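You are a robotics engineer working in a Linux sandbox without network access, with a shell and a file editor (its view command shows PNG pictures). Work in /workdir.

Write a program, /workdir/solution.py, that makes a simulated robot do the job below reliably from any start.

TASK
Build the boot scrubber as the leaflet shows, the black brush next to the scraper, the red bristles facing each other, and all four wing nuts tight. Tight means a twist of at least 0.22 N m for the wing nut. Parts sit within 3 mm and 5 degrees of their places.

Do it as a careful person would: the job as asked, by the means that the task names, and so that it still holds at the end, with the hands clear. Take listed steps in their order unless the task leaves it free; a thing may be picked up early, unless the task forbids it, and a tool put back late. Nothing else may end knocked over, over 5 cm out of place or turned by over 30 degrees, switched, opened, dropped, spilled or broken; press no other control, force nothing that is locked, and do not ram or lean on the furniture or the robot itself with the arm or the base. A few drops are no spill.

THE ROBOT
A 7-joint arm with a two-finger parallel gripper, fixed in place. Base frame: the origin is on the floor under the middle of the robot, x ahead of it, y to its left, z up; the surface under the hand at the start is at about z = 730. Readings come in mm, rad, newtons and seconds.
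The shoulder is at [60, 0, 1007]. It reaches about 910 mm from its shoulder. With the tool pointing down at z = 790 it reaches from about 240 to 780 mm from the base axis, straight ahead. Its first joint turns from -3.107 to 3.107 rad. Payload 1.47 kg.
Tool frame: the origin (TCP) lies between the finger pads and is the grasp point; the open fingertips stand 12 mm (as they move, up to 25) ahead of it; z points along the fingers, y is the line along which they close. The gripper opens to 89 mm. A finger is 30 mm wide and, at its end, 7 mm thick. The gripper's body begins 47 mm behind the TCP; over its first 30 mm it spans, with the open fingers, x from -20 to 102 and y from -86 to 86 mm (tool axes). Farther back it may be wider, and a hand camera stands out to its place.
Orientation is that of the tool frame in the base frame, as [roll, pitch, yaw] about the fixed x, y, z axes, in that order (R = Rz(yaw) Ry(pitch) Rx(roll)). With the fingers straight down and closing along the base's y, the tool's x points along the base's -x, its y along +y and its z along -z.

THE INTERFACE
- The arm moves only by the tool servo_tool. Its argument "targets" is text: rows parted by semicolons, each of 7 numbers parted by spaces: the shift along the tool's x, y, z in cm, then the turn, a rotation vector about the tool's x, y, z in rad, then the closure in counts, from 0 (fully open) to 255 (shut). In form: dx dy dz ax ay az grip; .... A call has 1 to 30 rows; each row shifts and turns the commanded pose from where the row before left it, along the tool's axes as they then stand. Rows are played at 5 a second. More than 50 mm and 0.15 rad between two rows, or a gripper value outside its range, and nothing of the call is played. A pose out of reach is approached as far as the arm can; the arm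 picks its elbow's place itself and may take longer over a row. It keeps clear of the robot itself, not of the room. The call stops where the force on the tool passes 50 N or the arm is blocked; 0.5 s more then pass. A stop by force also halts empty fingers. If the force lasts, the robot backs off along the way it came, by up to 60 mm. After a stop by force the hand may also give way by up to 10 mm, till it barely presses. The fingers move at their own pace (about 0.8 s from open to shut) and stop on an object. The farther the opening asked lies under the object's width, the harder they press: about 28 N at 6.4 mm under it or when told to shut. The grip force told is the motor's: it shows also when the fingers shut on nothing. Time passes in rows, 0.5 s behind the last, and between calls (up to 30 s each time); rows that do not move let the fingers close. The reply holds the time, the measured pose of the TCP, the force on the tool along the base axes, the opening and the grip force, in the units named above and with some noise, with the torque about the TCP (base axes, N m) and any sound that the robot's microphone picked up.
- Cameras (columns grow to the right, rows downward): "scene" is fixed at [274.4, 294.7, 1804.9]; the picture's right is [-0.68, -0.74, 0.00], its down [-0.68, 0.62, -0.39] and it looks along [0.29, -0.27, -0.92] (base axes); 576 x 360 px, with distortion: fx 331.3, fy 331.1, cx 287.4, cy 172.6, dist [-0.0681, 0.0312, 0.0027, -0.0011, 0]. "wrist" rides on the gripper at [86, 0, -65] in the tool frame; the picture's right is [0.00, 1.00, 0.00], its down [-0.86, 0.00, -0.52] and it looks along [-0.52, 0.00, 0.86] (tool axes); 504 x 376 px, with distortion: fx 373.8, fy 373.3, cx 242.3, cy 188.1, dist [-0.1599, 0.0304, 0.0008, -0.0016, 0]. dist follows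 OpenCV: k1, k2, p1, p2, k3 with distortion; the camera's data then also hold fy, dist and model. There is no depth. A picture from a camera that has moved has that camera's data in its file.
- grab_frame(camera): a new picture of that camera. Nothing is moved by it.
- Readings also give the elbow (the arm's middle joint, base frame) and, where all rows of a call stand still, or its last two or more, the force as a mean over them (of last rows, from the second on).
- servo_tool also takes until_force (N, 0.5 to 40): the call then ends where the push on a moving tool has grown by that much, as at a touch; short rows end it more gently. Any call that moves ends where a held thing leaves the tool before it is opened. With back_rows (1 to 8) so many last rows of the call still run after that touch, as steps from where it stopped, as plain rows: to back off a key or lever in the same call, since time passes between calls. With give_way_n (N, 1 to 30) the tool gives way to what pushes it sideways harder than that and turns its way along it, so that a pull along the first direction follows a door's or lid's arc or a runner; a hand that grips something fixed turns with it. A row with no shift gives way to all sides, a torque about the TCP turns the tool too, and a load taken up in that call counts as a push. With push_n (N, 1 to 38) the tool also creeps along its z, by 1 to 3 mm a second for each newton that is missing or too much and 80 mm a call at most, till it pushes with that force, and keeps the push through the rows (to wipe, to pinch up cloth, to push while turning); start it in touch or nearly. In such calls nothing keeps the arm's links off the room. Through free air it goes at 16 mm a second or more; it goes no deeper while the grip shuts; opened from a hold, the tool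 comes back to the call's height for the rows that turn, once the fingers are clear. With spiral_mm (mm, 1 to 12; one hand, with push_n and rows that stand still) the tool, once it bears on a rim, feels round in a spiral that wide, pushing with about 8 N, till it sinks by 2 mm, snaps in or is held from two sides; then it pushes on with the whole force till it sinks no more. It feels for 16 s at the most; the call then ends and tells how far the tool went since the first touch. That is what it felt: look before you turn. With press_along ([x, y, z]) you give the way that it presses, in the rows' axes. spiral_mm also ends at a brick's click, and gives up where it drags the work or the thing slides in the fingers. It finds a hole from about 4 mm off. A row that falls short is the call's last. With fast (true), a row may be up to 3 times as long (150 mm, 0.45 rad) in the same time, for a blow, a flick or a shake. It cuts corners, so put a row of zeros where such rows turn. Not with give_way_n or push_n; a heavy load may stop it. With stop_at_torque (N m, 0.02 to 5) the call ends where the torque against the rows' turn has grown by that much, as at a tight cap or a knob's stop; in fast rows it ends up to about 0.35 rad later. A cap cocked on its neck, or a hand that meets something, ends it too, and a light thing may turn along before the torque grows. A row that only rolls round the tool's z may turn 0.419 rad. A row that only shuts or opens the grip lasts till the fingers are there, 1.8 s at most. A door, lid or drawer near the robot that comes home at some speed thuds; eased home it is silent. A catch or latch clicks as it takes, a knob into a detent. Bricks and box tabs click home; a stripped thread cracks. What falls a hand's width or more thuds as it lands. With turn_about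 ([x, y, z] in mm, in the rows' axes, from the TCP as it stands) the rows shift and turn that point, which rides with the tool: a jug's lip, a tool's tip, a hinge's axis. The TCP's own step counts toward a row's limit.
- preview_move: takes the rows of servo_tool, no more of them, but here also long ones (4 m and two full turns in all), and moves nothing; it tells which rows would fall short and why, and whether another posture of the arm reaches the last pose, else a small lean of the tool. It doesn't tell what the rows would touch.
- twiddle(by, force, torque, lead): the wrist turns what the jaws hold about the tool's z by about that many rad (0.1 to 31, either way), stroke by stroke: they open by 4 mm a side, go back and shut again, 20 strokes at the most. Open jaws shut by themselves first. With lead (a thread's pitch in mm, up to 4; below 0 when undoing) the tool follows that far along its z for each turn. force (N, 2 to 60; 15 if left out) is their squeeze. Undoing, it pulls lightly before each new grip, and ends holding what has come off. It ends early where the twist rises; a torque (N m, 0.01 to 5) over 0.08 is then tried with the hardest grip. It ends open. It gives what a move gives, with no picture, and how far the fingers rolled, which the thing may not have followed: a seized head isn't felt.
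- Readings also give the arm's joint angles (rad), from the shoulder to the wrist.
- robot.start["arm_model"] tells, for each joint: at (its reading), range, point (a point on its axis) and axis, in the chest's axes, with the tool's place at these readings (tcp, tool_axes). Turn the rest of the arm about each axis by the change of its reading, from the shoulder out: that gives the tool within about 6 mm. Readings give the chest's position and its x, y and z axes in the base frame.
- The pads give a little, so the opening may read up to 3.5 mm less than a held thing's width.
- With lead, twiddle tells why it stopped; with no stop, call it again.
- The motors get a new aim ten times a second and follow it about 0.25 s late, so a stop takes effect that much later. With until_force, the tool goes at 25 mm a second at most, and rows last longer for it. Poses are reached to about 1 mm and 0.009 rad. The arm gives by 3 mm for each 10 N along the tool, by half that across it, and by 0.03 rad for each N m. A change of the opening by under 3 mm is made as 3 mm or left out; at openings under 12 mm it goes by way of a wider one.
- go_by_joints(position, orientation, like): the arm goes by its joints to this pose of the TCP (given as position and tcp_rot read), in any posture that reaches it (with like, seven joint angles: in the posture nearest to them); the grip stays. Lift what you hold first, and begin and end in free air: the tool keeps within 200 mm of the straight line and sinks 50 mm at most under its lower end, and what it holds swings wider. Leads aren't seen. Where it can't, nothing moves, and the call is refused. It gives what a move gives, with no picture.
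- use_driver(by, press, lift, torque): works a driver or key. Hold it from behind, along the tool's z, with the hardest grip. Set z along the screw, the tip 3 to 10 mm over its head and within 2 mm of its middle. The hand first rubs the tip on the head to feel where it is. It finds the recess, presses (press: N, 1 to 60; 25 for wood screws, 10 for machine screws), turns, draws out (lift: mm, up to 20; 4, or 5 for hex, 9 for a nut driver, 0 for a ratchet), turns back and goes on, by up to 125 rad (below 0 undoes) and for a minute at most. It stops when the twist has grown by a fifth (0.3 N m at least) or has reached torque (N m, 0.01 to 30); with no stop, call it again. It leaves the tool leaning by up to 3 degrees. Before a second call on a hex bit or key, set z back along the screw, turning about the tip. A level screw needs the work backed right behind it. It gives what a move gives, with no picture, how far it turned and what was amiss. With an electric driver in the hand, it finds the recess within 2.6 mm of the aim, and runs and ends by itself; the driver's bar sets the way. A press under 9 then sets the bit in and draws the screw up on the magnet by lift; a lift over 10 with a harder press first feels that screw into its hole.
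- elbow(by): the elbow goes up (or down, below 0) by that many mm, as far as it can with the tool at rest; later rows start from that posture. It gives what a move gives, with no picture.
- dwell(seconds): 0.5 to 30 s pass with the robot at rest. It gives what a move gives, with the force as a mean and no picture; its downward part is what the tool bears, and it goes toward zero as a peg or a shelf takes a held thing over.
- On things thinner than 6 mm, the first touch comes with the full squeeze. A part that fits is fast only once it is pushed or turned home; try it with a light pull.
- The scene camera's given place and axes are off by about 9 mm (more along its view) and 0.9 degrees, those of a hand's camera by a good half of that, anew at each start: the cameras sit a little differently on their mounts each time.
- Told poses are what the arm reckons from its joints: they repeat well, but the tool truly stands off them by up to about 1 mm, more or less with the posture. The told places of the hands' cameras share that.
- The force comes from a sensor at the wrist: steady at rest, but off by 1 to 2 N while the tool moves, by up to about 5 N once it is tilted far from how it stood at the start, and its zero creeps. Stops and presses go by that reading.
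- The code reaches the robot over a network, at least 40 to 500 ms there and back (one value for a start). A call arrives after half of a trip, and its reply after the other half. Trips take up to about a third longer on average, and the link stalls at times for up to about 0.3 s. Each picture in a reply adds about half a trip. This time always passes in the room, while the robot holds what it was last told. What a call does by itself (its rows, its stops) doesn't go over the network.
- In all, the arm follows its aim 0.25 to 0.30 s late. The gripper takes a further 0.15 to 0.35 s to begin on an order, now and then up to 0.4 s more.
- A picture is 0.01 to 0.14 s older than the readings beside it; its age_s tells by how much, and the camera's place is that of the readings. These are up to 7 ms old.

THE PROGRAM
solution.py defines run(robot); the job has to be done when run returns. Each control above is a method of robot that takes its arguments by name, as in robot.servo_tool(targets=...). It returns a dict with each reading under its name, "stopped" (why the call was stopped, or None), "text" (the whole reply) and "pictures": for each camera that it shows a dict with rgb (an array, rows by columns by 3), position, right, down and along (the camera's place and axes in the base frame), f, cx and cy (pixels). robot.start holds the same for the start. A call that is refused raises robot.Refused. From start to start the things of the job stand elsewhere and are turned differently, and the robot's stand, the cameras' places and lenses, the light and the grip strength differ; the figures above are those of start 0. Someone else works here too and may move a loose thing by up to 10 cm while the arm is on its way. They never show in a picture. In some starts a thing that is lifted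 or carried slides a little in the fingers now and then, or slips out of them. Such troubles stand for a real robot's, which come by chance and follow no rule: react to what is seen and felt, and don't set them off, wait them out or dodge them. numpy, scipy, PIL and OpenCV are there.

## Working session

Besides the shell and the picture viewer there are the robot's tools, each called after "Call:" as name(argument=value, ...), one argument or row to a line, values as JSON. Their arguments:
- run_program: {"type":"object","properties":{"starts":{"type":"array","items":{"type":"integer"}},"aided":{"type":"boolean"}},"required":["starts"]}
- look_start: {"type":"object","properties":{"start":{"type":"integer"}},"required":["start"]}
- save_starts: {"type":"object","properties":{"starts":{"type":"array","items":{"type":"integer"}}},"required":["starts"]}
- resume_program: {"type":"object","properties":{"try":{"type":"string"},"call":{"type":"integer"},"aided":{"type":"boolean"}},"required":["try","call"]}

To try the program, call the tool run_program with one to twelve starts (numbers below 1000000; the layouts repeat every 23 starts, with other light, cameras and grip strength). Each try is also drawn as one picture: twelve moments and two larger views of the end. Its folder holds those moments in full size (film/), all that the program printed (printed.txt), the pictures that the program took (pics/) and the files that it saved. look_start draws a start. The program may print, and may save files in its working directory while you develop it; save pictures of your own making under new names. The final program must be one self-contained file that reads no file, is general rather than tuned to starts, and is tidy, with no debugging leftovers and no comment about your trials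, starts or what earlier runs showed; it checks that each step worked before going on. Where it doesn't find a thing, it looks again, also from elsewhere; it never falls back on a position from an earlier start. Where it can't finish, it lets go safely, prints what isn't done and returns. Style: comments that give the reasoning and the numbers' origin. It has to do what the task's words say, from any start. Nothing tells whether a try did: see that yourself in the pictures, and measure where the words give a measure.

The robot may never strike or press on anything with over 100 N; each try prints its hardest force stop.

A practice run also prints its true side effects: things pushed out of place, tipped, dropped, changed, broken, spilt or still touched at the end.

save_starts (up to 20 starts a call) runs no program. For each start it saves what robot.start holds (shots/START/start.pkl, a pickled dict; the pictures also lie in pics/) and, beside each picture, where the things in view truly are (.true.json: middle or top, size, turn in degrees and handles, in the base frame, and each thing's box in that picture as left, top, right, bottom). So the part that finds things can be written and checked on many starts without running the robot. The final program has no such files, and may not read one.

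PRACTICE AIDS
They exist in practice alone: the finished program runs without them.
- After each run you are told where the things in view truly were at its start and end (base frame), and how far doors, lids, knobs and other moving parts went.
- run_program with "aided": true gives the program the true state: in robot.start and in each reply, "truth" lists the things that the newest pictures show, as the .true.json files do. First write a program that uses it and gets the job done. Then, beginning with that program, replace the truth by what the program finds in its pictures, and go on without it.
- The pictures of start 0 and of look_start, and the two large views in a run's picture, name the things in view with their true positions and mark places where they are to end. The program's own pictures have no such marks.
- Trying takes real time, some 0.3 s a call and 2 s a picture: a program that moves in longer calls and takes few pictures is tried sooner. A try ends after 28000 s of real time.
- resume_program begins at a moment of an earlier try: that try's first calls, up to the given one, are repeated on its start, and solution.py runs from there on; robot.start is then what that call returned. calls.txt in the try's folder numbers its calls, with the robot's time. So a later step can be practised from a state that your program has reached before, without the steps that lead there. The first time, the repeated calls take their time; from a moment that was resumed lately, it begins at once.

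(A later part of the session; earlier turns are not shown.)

```bash
cd /workdir/dev; head -c 29000 p7_*.py
```

```text
# ----------------------------------------------------------------------------------------
# The job
# ----------------------------------------------------------------------------------------
PITCH = 1.25    # M8
TIGHT = 0.36    # N m: well over the 0.22 asked for, whatever the sensor's noise of about 0.02
# A nut is turned like a key: the fingers stand 13 mm apart round its wings, clear of the 8 mm stud, so the
# wings have 0.35 rad of play each way. Opened to 47 mm the fingers pass round the wings' 39.
KEY_SLOT, KEY_PLAY, KEY_FREE = 13.0, 0.35, 47.0
# The fingertips' height over a nut's foot: for turning it, and for pinching its wings above the stud's end.
KEY_HEIGHT, PINCH_HEIGHT = 12.5, STUD_TOP - NUT_SEAT + 1.6
# The leaflet's steps: the kind of part, and its seats in the base's frame.
STEPS = [
    (BROWN, [shift(x) @ turn(Z, 90) for x in POCKETS_X[:0:-1]]),
    (BLACK, [shift(POCKETS_X[0]) @ turn(Z, 90)]),
    (SCRAPER, [shift(SLOT_X) @ turn(Z, 90)]),
    (TUBE, [shift(x, y) for x, y in STUDS]),
    (SIDE, [shift(12, y, BRUSH_SEAT) @ turn(Z, 180 if y > 0 else 0) for y in STUDS_Y]),
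    (STRIP, [shift(12, y, STRIP_SEAT) for y in STUDS_Y]),
    (NUT, [shift(x, y, THREAD_START) for x, y in STUDS]),
]
# The height of each long part in its middle, where it is pressed home.
TOPS = {BROWN: 38.0, BLACK: 38.0, SCRAPER: 44.0, SIDE: 34.0, STRIP: 3.0}
# A hole takes its stud from about 1 mm off, and the arm is true to about as much; so these aims are tried in turn.
AIMS = [(0, 0), (-1.2, 0), (1.2, 0), (0, -1.2), (0, 1.2), (-1.2, -1.2), (1.2, 1.2), (-1.2, 1.2), (1.2, -1.2), (-2.4, 0), (2.4, 0)]
HAND_CORNERS = np.vstack([solid.corners for solid in GRIPPER_BODY] + [box((-15, 15), (-52, 52), (0, 24)).corners])


class Hand:
    """Moving about over the kit, and looking at it."""

    def __init__(self, robot):
        self.arm = Arm(robot)
        self.kinematics = self.arm.kinematics
        # Over the tallest thing, a nut on its stud (101 mm), with 12 mm to spare.
        self.safe_height = ROUGH_PLATE_HEIGHT + 113
        # What is in the fingers, its pose in the tool frame, its width there, and the pose it was taken from.
        self.part = self.held = self.width = self.origin = None

    def lowest(self, tool):
        points = HAND_CORNERS if self.part is None else np.vstack([HAND_CORNERS, carry(self.held, self.part.kind.corners)])
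        return carry(tool, points)[:, 2].min()

    def raised(self, tool, height):
        """The pose from which all of the hand and its load is above `height`, drawn in as far as the reach needs."""
        return self.kinematics.drawn_in(shift(z=max(0, height - self.lowest(tool))) @ tool)

    def rise(self, height=None):
        goal = self.raised(self.arm.target, height or self.safe_height)
        if goal[2, 3] > self.arm.target[2, 3] + 1:
            self.arm.move(goal)

    def way_is_clear(self, first, last):
        for joints in np.linspace(first, last, 16):
            tool, points, _ = self.kinematics.forward(joints)
            if min(self.lowest(tool), points[5:, 2].min() - WRIST_RADIUS) < self.safe_height - 6:
                return False
        return True

    def cross_to(self, goal):
        """Up, and over everything to above the goal."""
        arm, solve = self.arm, self.kinematics.solve
        posture = solve(goal)
        for extra in (0, 20, 45, 80, 130) if posture is not None else ():
            start, end = (self.raised(T, self.safe_height + extra) for T in (arm.target, goal))
            first, last = solve(start, arm.joints), solve(end, posture)
            first = arm.joints if first is None else first
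            if last is None or not self.way_is_clear(first, last):
                continue
            self.rise(self.safe_height + extra)
            if abs(last - first).max() < 0.3 and not arm.adrift:
                return arm.move(end)
            # A long swing that is refused may still be made in parts.
            if arm.swing_to(end, last) or all(arm.swing_to(self.kinematics.forward(joints)[0], joints)
                                              for joints in np.linspace(first, last, 4)[1:]):
                return
            arm.adrift = False
        raise Trouble("no clear way was found")

    def picture(self):
        view = self.arm.picture()
        if self.part is not None:
            view.load = [(solid, view.tool @ self.held) for solid in self.part.kind.solids]
        return view

    def bearing(self, point):
        return np.degrees(np.arctan2(point[1], point[0] - self.kinematics.shoulder[0]))

    def look_at(self, point, distance, turned=0, tilts=(25, 31, 15, 40, 5)):
        """A picture with the point in its middle; `turned` is the camera's bearing, from pointing away from the robot."""
        for more, aside, tilt in itertools.product((0, 30, 60), (turned, turned / 2, 0, 35, -35), tilts):
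            tool = pointing(self.bearing(point) + aside, tilt)
            tool = placed(tool, point - carry(tool @ self.arm.mount, (distance + more) * Z))
            if self.lowest(tool) > self.safe_height - 4 and self.kinematics.solve(tool) is not None:
                self.cross_to(tool)
                return self.picture()
        return None

    def look_round(self, point, distance, bearings, opening=FULLY_OPEN, **options):
        self.arm.set_opening(opening if self.part is None else 0)
        views = [view for view in (self.look_at(point, distance, turned, **options) for turned in bearings) if view]
        if not views:
            raise Trouble("the camera cannot be brought there")
        return views


class Job(Hand):
    def __init__(self, robot):
        super().__init__(robot)
        LOG['arm'] = self.arm  #DEV
        self.scene, self.base_in_doubt = None, False
        self.intended, self.failed = [], []    # the tool's pose in the grasp that is under way, and in those that went wrong

    # -- Finding the base and the parts --

    def find_base(self):
        arm = self.arm
        for x, y in ((640, 0), (640, 220), (640, -220), (480, 0), (480, 250), (480, -250)):
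            views = self.look_round(np.array([x, y, ROUGH_PLATE_HEIGHT]), 370, (0,), tilts=(31, 20, 40))
            arm.balance = colour_balance(views[0])
            views[0].set_balance(arm.balance)
            for base in plates_in(views[0])[:2]:
                # From several sides and with several openings, so that camera and base can be told apart.
                for turned, opening in ((100, 40), (-100, FULLY_OPEN), (-30, 15)):
                    views += self.look_round(base[:3, 3], 290, (turned,), opening, tilts=(10, 20, 31))
                arm.mount, base = calibrate(views, base)
                value, _ = contrast([PLATE_OUTLINE], base, views, [finger_bodies(v.tool, v.opening) for v in views])
                log('base', base[:3, 3], heading(base), value, 'mount', six(step_between(STATED_MOUNT, arm.mount)))  #DEV
                if value > 0.65:
                    self.scene, self.safe_height = Scene(base), base[2, 3] + 113
                    pickle.dump((arm.mount, arm.balance, base), open('calibration.pkl', 'wb'))  #DEV
                    return views
        raise Trouble("the base was not found")

    def check_base(self):
        """After a bump, see where the base is. True if it has moved."""
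        before = self.scene.base
        if self.base_in_doubt:
            self.scene.follow_base(self.look_round(self.scene.base[:3, 3], 330, (0, 80, -80)))
            log('   base checked', self.scene.base_rating[0], six(self.scene.base_rating[1]))  #DEV
            self.base_in_doubt = False
        return self.scene.base is not before

    def take_in(self, views, least=CONVINCING):
        self.scene.forget_what_has_gone(views)
        known = list(self.scene.parts)  #DEV
        self.scene.search(views, least)
        for p in self.scene.parts:  #DEV
            if p not in known: log('   found', desc(p), p.value, true_of(p, views[-1]))  #DEV
        note(views[-1], self.scene.parts)  #DEV

    def look_over(self, x, y, distance=340, turned=0):
        """A picture of a place given in the board's frame."""
        self.arm.set_opening(FULLY_OPEN)
        return self.look_at(carry(self.scene.board, (x, y, BOARD_TOP)), distance, turned, tilts=(31, 40, 20, 10, 0))

    def survey(self, earlier):
        views = [self.look_over(x, y) for x, y in ((50, 280), (-170, 280), (-170, -280), (50, -280))]
        self.take_in(earlier + [view for view in views if view])

    def search_for(self, kind):
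        """Look round where it was last seen, then all over the table, and again from other sides."""
        grid = [(x, y) for y in (-280, 0, 280, 430, -430) for x in (50, -150, -300)]
        last = self.scene.last_seen.get(kind)
        if last is not None:
            last = carry(inverse(self.scene.board), last)[:2]
            grid = [last] + sorted(grid, key=lambda spot: np.linalg.norm(spot - last))
        earlier = []
        for turned, least in ((0, CONVINCING), (70, 0.6), (-70, STILL_THERE)):
            for x, y in grid:
                view = self.look_over(x, y, 300, turned)
                if view:
                    earlier = earlier[-1:] + [view]
                    self.take_in(earlier, least)
                if self.scene.loose(kind):
                    return
        raise GiveUp(f"no loose {kind.name} was found")

    # -- Taking a part --

    def close_in(self, part, seats):
        """Bring the open fingers over a part, look at it from there, and return the plan that still holds."""
        arm, scene, views = self.arm, self.scene, []
        if part.kind.small or part.tries > 1:
            views = self.look_round(part.middle, 245, ((0,), (60, -60), (-100, 0), (100, 0))[(part.tries - 1) % 4])
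        elif part.kind in (BROWN, BLACK):    # from straight above only one ragged end shows, so first look broadside
            views = self.look_round(part.middle, 245, ((heading(part.T) - self.bearing(part.middle)) % 180 - 90,))
        for _ in range(5):
            if views:
                if not scene.confirm(part, views[-2:]):
                    log('   not confirmed', views[-1].n, desc(part), part.value, true_of(part, views[-1])); note(views[-1], [part])  #DEV
                    scene.forget(part)
                    self.take_in(views[-1:])
                    raise Trouble("it is not where it was")
                log('   seen', views[-1].n, desc(part), part.value, true_of(part, views[-1]))  #DEV
                self.take_in(views[-1:])
            plan = Planner(scene, self.kinematics, part, arm.target, self.failed).plan(seats)
            if plan is None:
                raise Trouble("the hand cannot get at it")
            if isinstance(plan, Shove):
                if len(views) > 1:
                    return plan
                views += self.look_round(part.middle, 245, (60,))
                continue
            grasp = plan.grasp
            self.intended = [grasp.tool]
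            above = self.raised(grasp.tool, carry(part.T, part.kind.corners)[:, 2].max() + 15)
            arm.set_opening(grasp.opening)
            off = step_between(arm.target, above)
            if views and np.linalg.norm(off[:3]) < 15 and np.linalg.norm(off[3:]) < 0.4:
                if np.linalg.norm(off * (1, 1, 0, 30, 30, 30)) > 3:
                    arm.move(above)
                log('   plan', 'final' if plan.final else 'stage', attitude(grasp.tool), 'w', grasp.width, grasp.opening, 'cost', grasp.cost, 'grounded' * grasp.grounded, 'rough' * grasp.rough, '->', plan.goal[:3, 3], attitude(plan.goal @ inverse(part.T) @ grasp.tool))  #DEV
                return plan
            self.cross_to(above)
            arm.move(above)
            views.append(self.picture())
        raise Trouble("its pose would not settle")

    def descend(self, tool, opening):
        arm = self.arm
        if abs(arm.opening - opening) > 3:
            arm.grip(opening)
        if arm.feel(tool, 6, 5) and arm.tool[2, 3] > tool[2, 3] + 3:
            raise Trouble("the fingers met something")

    def push(self, part, shove):
        arm = self.arm
        log('   shove', attitude(shove.tool), shove.tool[:3, 3], shove.way)  #DEV
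        arm.set_opening(0)
        self.cross_to(shove.tool)
        arm.move(self.raised(shove.tool, carry(part.T, part.kind.corners)[:, 2].max() + 15))
        self.descend(shove.tool, 0)
        arm.feel(pose(shove.way) @ shove.tool, 7, 2.5)
        log('     pushed', (arm.tool - shove.tool)[:3, 3], arm.force, arm.stopped)  #DEV
        part.T = shove.result
        arm.move(pose(-8 * unit(shove.way)) @ arm.target)
        self.rise()

    def take(self, part, grasp):
        arm = self.arm
        self.descend(shift(z=5 if grasp.grounded else 0) @ grasp.tool, grasp.opening)
        if grasp.grounded:
            arm.feel(shift(z=-5) @ grasp.tool, 3)
        arm.grip(0)
        log('   grip', arm.opening, 'off', six(step_between(grasp.tool, arm.tool))[:3], 'f', arm.force)  #DEV
        if arm.opening < 1.5 or abs(arm.opening - grasp.width) > (20 if grasp.rough else 2 if grasp.width < 5 else 3.5):
            raise Trouble(f"the fingers closed to {arm.opening:.0f} mm")
        # Closing centres the part between the pads; in the other two directions it stays where it was.
        held = inverse(grasp.tool) @ part.T
        held[:3, 3] -= step_between(grasp.tool, arm.tool)[:3] * (1, 0, 1)
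        if part.kind in (BROWN, BLACK):    # pads that lean on a brush roll it about half way square to themselves
            middle = pose(carry(held, part.kind.middle))
            held = middle @ pose(rotation=rotation_of(swing(held[:3, 1], Y * np.sign(held[1, 1])) / 2)) @ inverse(middle) @ held
        self.part, self.held, self.width, self.origin = part, held, arm.opening, part.T

    def has_turned(self):
        """Whether the held part has gone into the fingers another way, so that they have closed further."""
        return self.arm.opening < self.width - min(4, self.width / 2)

    def measure_in_hand(self, view):
        """Follow a slide of the held part; False if the picture leaves its pose in doubt."""
        if self.arm.opening < 1.5:
            raise Trouble("it has slipped out")
        held = None if self.has_turned() else pose_in_hand(self.part.kind, self.held, view)
        log_hand(self, view, held)  #DEV
        if held is not None:
            self.held = held
        return held is not None

    def let_go(self):
        self.part.T = self.arm.tool @ self.held
        self.arm.grip(self.arm.opening + RELEASE)
        self.part = None

    # -- Putting it down, or building it in --

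    def put_down(self, goal):
        arm, part = self.arm, self.part
        self.cross_to(goal @ inverse(self.held))
        leeway = 22 if self.measure_in_hand(self.picture()) else 22 + part.kind.radius / 2    # it may hang lower than it did
        tool = goal @ inverse(self.held)
        arm.move(self.raised(shift(z=leeway) @ tool, 0))
        if not arm.feel(shift(z=4) @ tool, 4, 4):
            arm.feel(shift(z=-8) @ tool, 3)
        log('   put down dz', arm.tool[2, 3] - tool[2, 3], arm.stopped is not None)  #DEV
        self.let_go()
        self.rise()
        if part.kind.small and lean_of(part) < 35:
            part.T = (self.scene.resting_poses(part.kind, stood_up(part)) + [part.T])[0]

    def enter(self, seated, way):
        """Lower the part from over its seat till it is guided. `seated` is the tool's pose at the end, `way` mm under that."""
        arm, kind = self.arm, self.part.kind
        mouth = shift(z=way) @ seated

        def is_in():    # told by the reading: far out, the arm gives by a millimetre a newton before a touch ends a move
            return arm.tool[2, 3] < mouth[2, 3] - 3.5

        if arm.feel(shift(z=3) @ mouth, 5, 5):
            log('   too high', arm.tool[2, 3] - mouth[2, 3], 'f', arm.force)  #DEV
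            return False
        arm.feel(shift(z=-6.5) @ mouth, 3)
        if is_in():
            return True
        log('   touch at', arm.tool[2, 3] - mouth[2, 3], 'f', arm.force, 't', arm.torque * 100)  #DEV
        if kind in (SIDE, STRIP):    # pressed on one stud, these would pivot in the fingers
            return False
        # A graze on the edge gives way to a firmer push, or to a steady one; a true miss is felt out in a spiral.
        arm.feel(shift(z=-9) @ mouth, 7)
        log('   firmer', arm.tool[2, 3] - mouth[2, 3], 'f', arm.force, 'stopped' * bool(arm.stopped))  #DEV
        for search in ({}, {"spiral_mm": 4}):
            if not is_in():
                self.base_in_doubt |= bool(search)
                arm.rows([STILL] * 6, push_n=8, press_along=(arm.tool[:3, :3].T @ -Z).round(4).tolist(), **search)
                log('   spiral to' if search else '   pushed to', (arm.tool - seated)[:3, 3], 'way', way, arm.stopped)  #DEV
        # Far off its aim, a small part has only slid down beside the stud.
        return is_in() and np.linalg.norm((arm.tool - seated)[:2, 3]) < (4.8 if kind.small else 8)

    def build_in(self, goal):
        """Lower the held part into a seat, and return its pose there."""
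        arm, scene, kind, as_taken = self.arm, self.scene, self.part.kind, self.held
        seat, way = inverse(scene.base) @ goal, scene.base[2, 3] + ENTRY[kind] - carry(goal, kind.corners)[:, 2].min()
        aims = iter(AIMS)
        for count in range(len(AIMS) if kind in (SIDE, STRIP) else 5):
            if self.check_base():
                aims = iter(AIMS)
            goal, planner = scene.base @ seat, Planner(scene, self.kinematics, self.part, arm.target)
            self.cross_to(shift(z=way) @ goal @ inverse(self.held))
            view = self.picture()
            in_doubt = not self.measure_in_hand(view) and (count > 3 or self.has_turned())
            if in_doubt or not planner.can_build_in(self.held, self.width, goal, spare=0):
                break
            if count == 0 and scene.base_has_moved(view):
                log('   base has moved')  #DEV
                self.base_in_doubt = True
                continue
            seated = shift(*next(aims)) @ goal @ inverse(self.held)
            arm.move(shift(z=way + 15) @ seated)
            if self.enter(seated, way):
                # A slide in the fingers is not always seen rightly, so the hand feels on as far as it would have without.
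                depth = min(T[2, 3] + planner.drop(T, self.width) for T in (seated, goal @ inverse(as_taken)))
                if arm.tool[2, 3] > depth + 2:
                    arm.feel(shift(z=depth + 1 - arm.target[2, 3]) @ arm.target, 14, 4)
                log('   lowered', (arm.tool - seated)[:3, 3], 'drop', depth - seated[2, 3], 'f', arm.force, 'stopped' * bool(arm.stopped))  #DEV
                return goal
        self.base_in_doubt = True
        raise Trouble("it would not go in")

    def press_on(self, point):
        """Press with shut fingers on a point from above, and return by how much higher they got no farther."""
        arm = self.arm
        self.rise(point[2] + 14)
        tool = arm.target
        tip = np.r_[carry(tool, fingertip(0) * Z)[:2], finger_points(tool, 0)[:, 2].min()]
        tool = self.raised(pose(point - tip) @ tool, 0)
        arm.rows([0] + arm.steps_to(shift(z=12) @ tool, 30))
        arm.feel(shift(z=-12) @ tool, 10, 2.5)
        return arm.tool[2, 3] - tool[2, 3]

    def is_seated(self, part, goal):
        """Whether a part that was let go sits in its place: a long one is pressed home and felt, a tube is looked at."""
        kind = part.kind
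        if kind is TUBE:
            self.rise()
            for turned in (0, 70, -70):
                view = self.look_at(carry(goal, kind.middle), 230, turned) if turned else self.picture()
                blockers = view and self.scene.blockers(kind, goal, [view], part)
                T = view and fit(kind.features, goal, [view], blockers, FLAT / (8, 8, 1, 1, 1, 8), pose(goal[:3, 3]), (2, 0.6))
                log('   seated?', view and (view.n, contrast(kind.features, T, [view], blockers), (T - goal)[:3, 3]))  #DEV
                if view and contrast(kind.features, T, [view], blockers)[0] > 0.4 and np.linalg.norm((T - goal)[:3, 3]) < 3:
                    return True
            return False
        # A part on two studs may hang askew; pressing on either end frees it.
        for along in (0, 40, -40, 0) if kind in (SIDE, STRIP) else (0,):
            excess = self.press_on(carry(goal, (along, 0, TOPS[kind])))
            log('   pressed', along, excess, 'f', self.arm.force)  #DEV
            if excess < -2:
                return False
            if along == 0 and excess < 2:
                return True
        return False

    # -- Turning the nuts --

    def key_pose(self, tool, nut, height):
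        """The pose nearest to `tool` with the fingertips so high on a nut, as upright over it as the reach allows."""
        tips = nut.T[:3, 3] + height * Z
        away = unit((tips - self.kinematics.shoulder) * (1, 1, 0))
        for lean in np.radians(np.arange(0, 12, 0.5)):
            rotation = rotation_of(swing(tool[:3, 2], unit(away * np.tan(lean) - Z))) @ tool[:3, :3]
            key = pose(tips, rotation) @ shift(z=-fingertip(KEY_SLOT))
            if self.kinematics.stretch(key) < STRETCH - 2:
                break
        return key

    def steps_to_key(self, nut, height):
        return self.arm.steps_to(self.key_pose(self.arm.target, nut, height), 5, eased=False)

    def tighten(self, nut, idle_force, idle_torque):
        """Pinch the wings and turn on in small steps. True once the twist, measured at rest, is enough."""
        arm = self.arm

        def twist():
            return (idle_torque - arm.torque) @ arm.tool[:3, 2]

        # Fingers that pinch the stud instead would feel its friction as a twist, so they are set higher then.
        for higher in (0, 1, 2):
            arm.rows([KEY_SLOT] * bool(higher) + self.steps_to_key(nut, PINCH_HEIGHT + higher) + [0, STILL])
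            log('     pinch', higher, arm.joints[6], twist(), 'w', arm.opening, arm.squeeze)  #DEV
            if arm.opening < 6 or twist() >= TIGHT:
                break
        else:
            return False
        while twist() < TIGHT and arm.opening > 1.5 and arm.joints[6] < 2.85:
            arm.rows(rolling(0.12 if twist() < 0.22 else 0.06) + [STILL] * 2)
            log('     twist', arm.joints[6], twist(), 'w', arm.opening, arm.squeeze, 'f', arm.force)  #DEV
            if np.linalg.norm((arm.force - idle_force)[:2]) > 9:    # it has only one wing, and would drag the base
                return False
        return twist() >= TIGHT and arm.opening > 1.5

    def turn_nut(self, nut, snug):
        """With the open fingers round a nut, turn it down in half turns till it is snug, and then tight."""
        arm, idle = self.arm, (self.arm.force, self.arm.torque)
        seat = self.scene.base[2, 3] + NUT_SEAT
        # The thread is 5.6 turns long. Each stroke ends at 1.6 rad of the last joint, which leaves 1.2 to tighten with.
        for _ in range(17):
            if snug:
                if nut.T[2, 3] < seat + 4:    # the count of turns is rough
                    nut.T[2, 3] = seat
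                nut.tight = self.tighten(nut, *idle)
                if nut.tight or arm.opening < 1.5:
                    break
            back = rolling(-np.pi - KEY_PLAY) if arm.joints[6] > 1.0 else []
            arm.rows([KEY_FREE if back else KEY_SLOT] + self.steps_to_key(nut, KEY_HEIGHT) + back + [KEY_SLOT])
            start = arm.joints[6]
            snug = not arm.rows(rolling(1.6 - start), stop_at_torque=0.1)
            log('     stroke', start, arm.joints[6], 'z', nut.T[2, 3] - seat, 'f', arm.force, 'tz', arm.torque[2] * 100, 'w', arm.opening, 'stopped' * snug)  #DEV
            nut.T[2, 3] = max(seat, nut.T[2, 3] - PITCH * max(0, arm.joints[6] - start - KEY_PLAY) / (2 * np.pi))
            if snug:
                arm.rows(rolling(-0.25))    # the fingers come square to the wings
        log('   tight' if nut.tight else '   NOT TIGHT', 'z', nut.T[2, 3] - seat)  #DEV
        nut.T = placed(turn(Z, heading(arm.tool)), nut.T[:3, 3])
        arm.grip(KEY_FREE)
        if not nut.tight:
            self.base_in_doubt = True
            raise Trouble("the nut did not get tight")

    def revisit(self, nut):
        """Look at a nut on its stud, and go on turning it from where it is."""
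        arm, scene = self.arm, self.scene
        self.check_base()
        views = []
        for turned in (0, 80, -80):
            views += self.look_round(nut.middle, 215, (turned,))
            if scene.follow_nut(nut, views):
                break
        else:
            scene.forget(nut)
            raise Trouble("the nut is not on its stud")
        log('   nut seen', views[-1].n, desc(nut), nut.value, 'z', nut.T[2, 3] - scene.base[2, 3] - NUT_SEAT, true_of(nut, views[-1]))  #DEV
        snug = nut.T[2, 3] < scene.base[2, 3] + NUT_SEAT + 4
        if snug:
            nut.T[2, 3] = scene.base[2, 3] + NUT_SEAT
        keys = [self.key_pose(pointing(heading(nut.T) + half), nut, PINCH_HEIGHT if snug else KEY_HEIGHT) for half in (0, 180)]
        key = min(keys, key=lambda T: abs((heading(T) - self.bearing(T[:3, 3]) + 150) % 360 - 180))
        arm.set_opening(KEY_FREE)
        self.cross_to(key)
        self.descend(key, KEY_FREE)
        self.turn_nut(nut, snug)

    # -- The steps in their order --

    def attempt(self, kind, seats):
        """One go at bringing a part nearer to being built in."""
        scene = self.scene
        if scene.slack_nuts():
            return self.revisit(scene.slack_nuts()[0])
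        self.check_base()
        seats = self.empty(kind, seats)
        if not scene.loose(kind):
            self.search_for(kind)
        # What stands goes first, and what is near the robot before what lies behind it.
        part = min(scene.loose(kind), key=lambda p: (p.tries, lean_of(p) > 35, np.linalg.norm(p.middle[:2])))
        log('fetch', desc(part), 'call', LOG['call'])  #DEV
        part.tries += 1
        plan = self.close_in(part, seats)
        if isinstance(plan, Shove):
            return self.push(part, plan)
        self.take(part, plan.grasp)
        if not plan.final:
            self.put_down(plan.goal)
            part.tries = 0
            return
        goal = self.build_in(plan.goal)
        self.let_go()
        if kind is not NUT and not self.is_seated(part, goal):
            self.base_in_doubt = True
            raise Trouble("it does not sit in its place")
        part.T, part.built_in = goal, True
        if kind is NUT:
            self.turn_nut(part, snug=False)

    def empty(self, kind, seats):
        filled = [part.middle for part in self.scene.parts if part.kind is kind and part.built_in]
        seats = [self.scene.base @ seat for seat in seats]
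        return [seat for seat in seats if all(np.linalg.norm((carry(seat, kind.middle) - middle)[:2]) > 20 for middle in filled)]

    def lay_aside(self):
        """Put the held part down on a free spot, or else back. The scraper only stands where it came from."""
        part = self.part
        self.rise()
        part.T = self.arm.tool @ self.held
        planner = Planner(self.scene, self.kinematics, part, self.arm.target)
        spots = [] if part.kind is SCRAPER else planner.free_spots()
        goals = (goal for leans in planner.leans(False) for goal in planner.ways_down(self.held, self.width, spots, leans))
        self.put_down(next(goals, self.origin))

    def recover(self):
        """Free the hand after a step has gone wrong."""
        arm = self.arm
        for _ in range(3):
            try:
                if self.part is not None:
                    arm.grip(0)
                    if arm.opening > 1.5:
                        return self.lay_aside()
                    self.part.T = arm.tool @ self.held
                    self.scene.forget(self.part)
                    self.part = None
                if arm.closure == 255:
                    arm.grip(arm.opening + RELEASE)
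                return self.rise()
            except Trouble as trouble:
                log('TROUBLE in recover', trouble)  #DEV
                arm.rows(arm.steps_to(shift(z=15) @ arm.target, 10))
        if self.part is not None:
            arm.feel(shift(z=-200) @ arm.target, 4, 4)
            self.let_go()

    def persist(self, is_done, action, tries, failure):
        """Repeat an action, clearing up after each mishap, till its aim is reached."""
        for _ in range(tries):
            if is_done():
                return
            if self.scene: checkpoint(self)  #DEV
            self.intended = []
            try:
                action()
            except Trouble as trouble:
                log('TROUBLE', trouble)  #DEV
                self.failed += self.intended
                self.recover()
        if not is_done():
            r
```

```bash
cd /workdir/dev; tail -c +28900 p7_*.py; echo ------; cat harness.py; echo -----; cat build.py; echo ----; cat off.py; echo ---; cat short.py; cat ed.py
```

```text
  self.failed += self.intended
                self.recover()
        if not is_done():
            raise GiveUp(failure)

    def carry_out(self, kind, seats):
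        self.persist(lambda: not self.empty(kind, seats) and not self.scene.slack_nuts(), lambda: self.attempt(kind, seats),
                     7 * len(seats) + 5, f"a {kind.name} could not be built in")

    def build(self):
        self.persist(lambda: self.scene, lambda: self.survey(self.find_base()), 3, "the base was not found")
        for kind, seats in STEPS:
            self.carry_out(kind, seats)
        # Each nut is tried once more: its neighbour may have drawn the strip down since.
        for part in self.scene.parts:
            part.tight = False
        self.carry_out(*STEPS[-1])


def run(robot):
    robot = Spy(robot)  #DEV
    job = Job(robot)
    restore(job)  #DEV
    try:
        job.build()
        print("The boot scrubber is built, and its four wing nuts are tight.")
    except Exception as reason:    # whatever went wrong, what is held has to be put down
        log(traceback.format_exc())  #DEV
        built = [part.kind for part in job.scene.parts if part.built_in and (part.tight or part.kind is not NUT)] if job.scene else []
        left = [f"{kind.count - built.count(kind)} x {kind.name}" for kind, _ in STEPS if built.count(kind) < kind.count]
        print(f"Not finished: {reason}. Not built in: {', '.join(left) or 'nothing'}.")
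    finally:  #DEV
        log('end', time.time() - LOG['t0'])  #DEV
    job.recover()
    job.arm.rows(job.arm.steps_to(job.raised(job.arm.target, job.safe_height + 60), 45))
------

# ---- development harness ----
import pickle, time, traceback
np.set_printoptions(precision=1, suppress=True, linewidth=200)
LOG = {'n': 0, 'f': None, 'arm': None, 't0': time.time()}
def log(*a):
    if LOG['f'] is None: LOG['f'] = open('log.txt', 'w')
    arm = LOG['arm']
    print('%6.1f' % (arm.clock if arm else 0), *[round(float(x), 2) if isinstance(x, (float, np.floating)) else x for x in a], file=LOG['f'], flush=True)
def keep(view):
    LOG['n'] += 1; view.n = LOG['n']
    pickle.dump(dict(picture=LOG['pic'], opening=view.opening, mount=view.mount, balance=LOG['arm'].balance if LOG['arm'] else np.ones(3), truth=LOG['truth']), open('v%03d.pkl' % LOG['n'], 'wb'))
    view.truth = LOG['truth']
def note(view, parts, held=False):
    pickle.dump([(p.kind.name, p.T, held) for p in parts], open('n%03d.pkl' % view.n, 'wb'))
def desc(p):
    t = np.degrees(np.arccos(np.clip(p.T[2, 2], -1, 1)))
    return f"{p.kind.name} {p.middle.round(1)} yaw {heading(p.T):.0f} tilt {t:.0f} xz {np.degrees(np.arcsin(np.clip(p.T[2, 0], -1, 1))):.0f}"
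def true_of(p, view):
    L = [t for t in (view.truth or []) if p.kind.name in t['name']]
    if not L: return ''
    t = min(L, key=lambda t: np.linalg.norm(t['centre'] - p.middle))
    return f"| true {t['centre']} yaw {t['yaw']} tilt {t['tilt']}"
def six(step): return np.r_[step[:3], np.degrees(step[3:])].round(1)
class Spy:
    def __init__(s, robot):
        s.robot = robot; s.start = robot.start; s.Refused = robot.Refused; s.n = 0
        if STATE:
            s.n = STATE['call']; s.start = dict(STATE['start']); s.start.update({k: v for k, v in STATE['last'].items()}); LOG['call'] = s.n
        LOG['start'] = {k: v for k, v in s.start.items() if k not in ('pictures', 'truth')}; LOG['last'] = LOG['start']
    def __getattr__(s, name):
        def call(**k):
            r = getattr(s.robot, name)(**k)
            s.n += 1; LOG['call'] = s.n
            if name == 'grab_frame': LOG['pic'] = r['pictures'][k['camera']]; LOG['truth'] = r.get('truth')
            else:
                LOG['last'] = {a: r[a] for a in ('position', 'tcp_rot', 'joint angles', 'grip_width', 'wrist_force', 'wrist_torque', 'gripper_force', 'stopped', 'clock')}
                extra = [l for l in r['text'].split('\n') if l.split(':')[0] in ('sound', 'heard', 'the tool went since the first touch') or 'thud' in l or 'crack' in l]
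                with open('trace.txt', 'a') as f:
                    print(s.n, r['clock'], name, k['targets'].count(';') + 1 if 'targets' in k else '', {a: b for a, b in k.items() if a not in ('targets', 'like', 'position', 'orientation')}, r['position'], 'f', r['wrist_force'], 't', r['wrist_torque'], 'w', r['grip_width'], r['gripper_force'], 'q', np.round(r['joint angles'], 2).tolist(), (r['stopped'] or '')[:70], extra, file=f)
                if extra and 'touch' not in extra[0]: log('SOUND', extra)
            return r
        return call
def attitude(T): return 'yaw %.0f tilt %.0f roll %.0f' % (heading(T), np.degrees(np.arcsin(T[2, 0])), np.degrees(np.arcsin(T[2, 1])))
STATE = None
def checkpoint(job):
    a, S = job.arm, job.scene
    pickle.dump(dict(call=LOG['call'], n=LOG['n'], start=LOG['start'], last=LOG['last'], base=S.base, board=S.board, safe=job.safe_height,
                     parts=[dict(p.__dict__, kind=p.kind.name) for p in S.parts], arm={k: getattr(a, k) for k in ('mount', 'balance', 'offsets', 'closure', 'aim')}), open('s%03d.pkl' % LOG['call'], 'wb'))
def restore(job):
    if not STATE: return
    job.arm.__dict__.update(STATE['arm']); job.scene = Scene(STATE['base']); job.scene.board = STATE.get('board', STATE['base']); job.safe_height = STATE['safe']; LOG['n'] = STATE['n']
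    for d in STATE['parts']:
        p = Part(None, None); p.__dict__.update(d); p.kind = next(k for k in KINDS if k.name == d['kind']); job.scene.parts.append(p)
    pickle.dump((job.arm.mount, job.arm.balance, job.scene.base), open('calibration.pkl', 'wb'))
def log_hand(job, view, held):
    H = job.held if held is None else held; p = Part(job.part.kind, view.tool @ H); note(view, [p], True)
    d = six(np.r_[(H - job.held)[:3, 3], vector_of(H[:3, :3] @ job.held[:3, :3].T)])
    log('   in hand', view.n, 'DOUBT' * (held is None), d[[0, 2, 4]], np.array(getattr(view, 'rating', ())).round(2).tolist(), 'w', job.arm.opening, desc(p), true_of(p, view))
-----
"""build.py final | dev [RUN CALL] [FILE]"""
import sys,glob,re,base64
mode=sys.argv[1]; a=sys.argv[2:]
src='\n\n'.join(open(f).read().strip('\n')+'\n' for f in sorted(glob.glob('/workdir/dev/p[0-9]_*.py')))
if mode=='final':
    src='\n'.join(l for l in src.split('\n') if not l.rstrip().endswith('#DEV'))
else:
    src+=open('/workdir/dev/harness.py').read()
    if len(a)>=2:
        r,s=a[0].split('_'); src+="import base64\nSTATE = pickle.loads(base64.b64decode(%r))\n"%base64.b64encode(open(f'/workdir/runs/{r}_start{s}/s{int(a[1]):03d}.pkl','rb').read()); a=a[2:]
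    if a: src+='\n'+open(a[0]).read()
compile(src,'solution','exec')
open('/workdir/solution.py','w').write(src); print(len(src.split('\n')),'lines')
----
from dv import *
import time,sys,os
def log(*a): print(*[round(float(x),2) if isinstance(x,(float,np.floating)) else x for x in a])
def six(step): return np.r_[step[:3], np.degrees(step[3:])].round(1)
def attitude(T): return 'yaw %.0f tilt %.0f roll %.0f' % (heading(T), np.degrees(np.arcsin(T[2, 0])), np.degrees(np.arcsin(T[2, 1])))
LOG={}
def note(*a): pass
def true_of(p, view):
    L = [t for t in (getattr(view,'truth',None) or []) if p.kind.name in t['name']]
    if not L: return ''
    t = min(L, key=lambda t: np.linalg.norm(t['centre'] - p.middle))
    return f"| true {t['centre']} yaw {t['yaw']} tilt {t['tilt']}"
def rd(r): a,b=r.split('_'); return f'/workdir/runs/{a}_start{b}'
def calls(r): return sorted(int(os.path.basename(f)[1:-4]) for f in glob.glob(rd(r)+'/s[0-9]*.pkl'))
def job_at(r,call):
    call=max(c for c in calls(r) if c<=call)
    S=pickle.load(open(f'{rd(r)}/s{call:03d}.pkl','rb'))
    class R: start=dict(S['start'],**S['last'])
    job=Job(R); job.arm.__dict__.update(S['arm']); job.scene=Scene(S['base']); job.scene.board=S.get('board',S['base']); job.safe_height=S['safe']; job.n=S['n']
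    for d in S['parts']:
        p=Part(None,None); p.__dict__.update(d); p.kind=next(k for k in KINDS if k.name==d['kind']); job.scene.parts.append(p)
    return job
def job_for_view(r,n):
    return job_at(r,max(c for c in calls(r) if pickle.load(open(f'{rd(r)}/s{c:03d}.pkl','rb'))['n']<n))
def V(r,n): return lv(os.path.basename(rd(r)),n)
import dv as _dv
for _k in ('log','six','attitude','LOG','note','true_of'): setattr(_dv,_k,globals()[_k])
def zoom(v,parts,z=3,r=60,mat=None,c=None):
    im=draw(v,parts,z) if mat is None else np.dstack([np.uint8(cv2.resize(v.score[mat],None,fx=z,fy=z).clip(0,2)*127)]*3)
    c=(v.project(parts[0].middle if c is None else c)*z).astype(int); R=int(r*z)
    im=cv2.copyMakeBorder(im,R,R,R,R,cv2.BORDER_CONSTANT); c=c.clip(0,v.size*z)
    return lab(im[c[1]:c[1]+2*R,c[0]:c[0]+2*R],getattr(v,'n',''))
---
STEPS = STEPS[:2]
def _b(self):
    self.persist(lambda: self.scene, lambda: self.survey(self.find_base()), 3, "the base was not found")
    for kind, seats in STEPS: self.carry_out(kind, seats)
Job.build = _b
def sub(f,a,b):
    s=open(f).read(); assert s.count(a)==1,(f,a[:60],s.count(a)); open(f,'w').write(s.replace(a,b))
```

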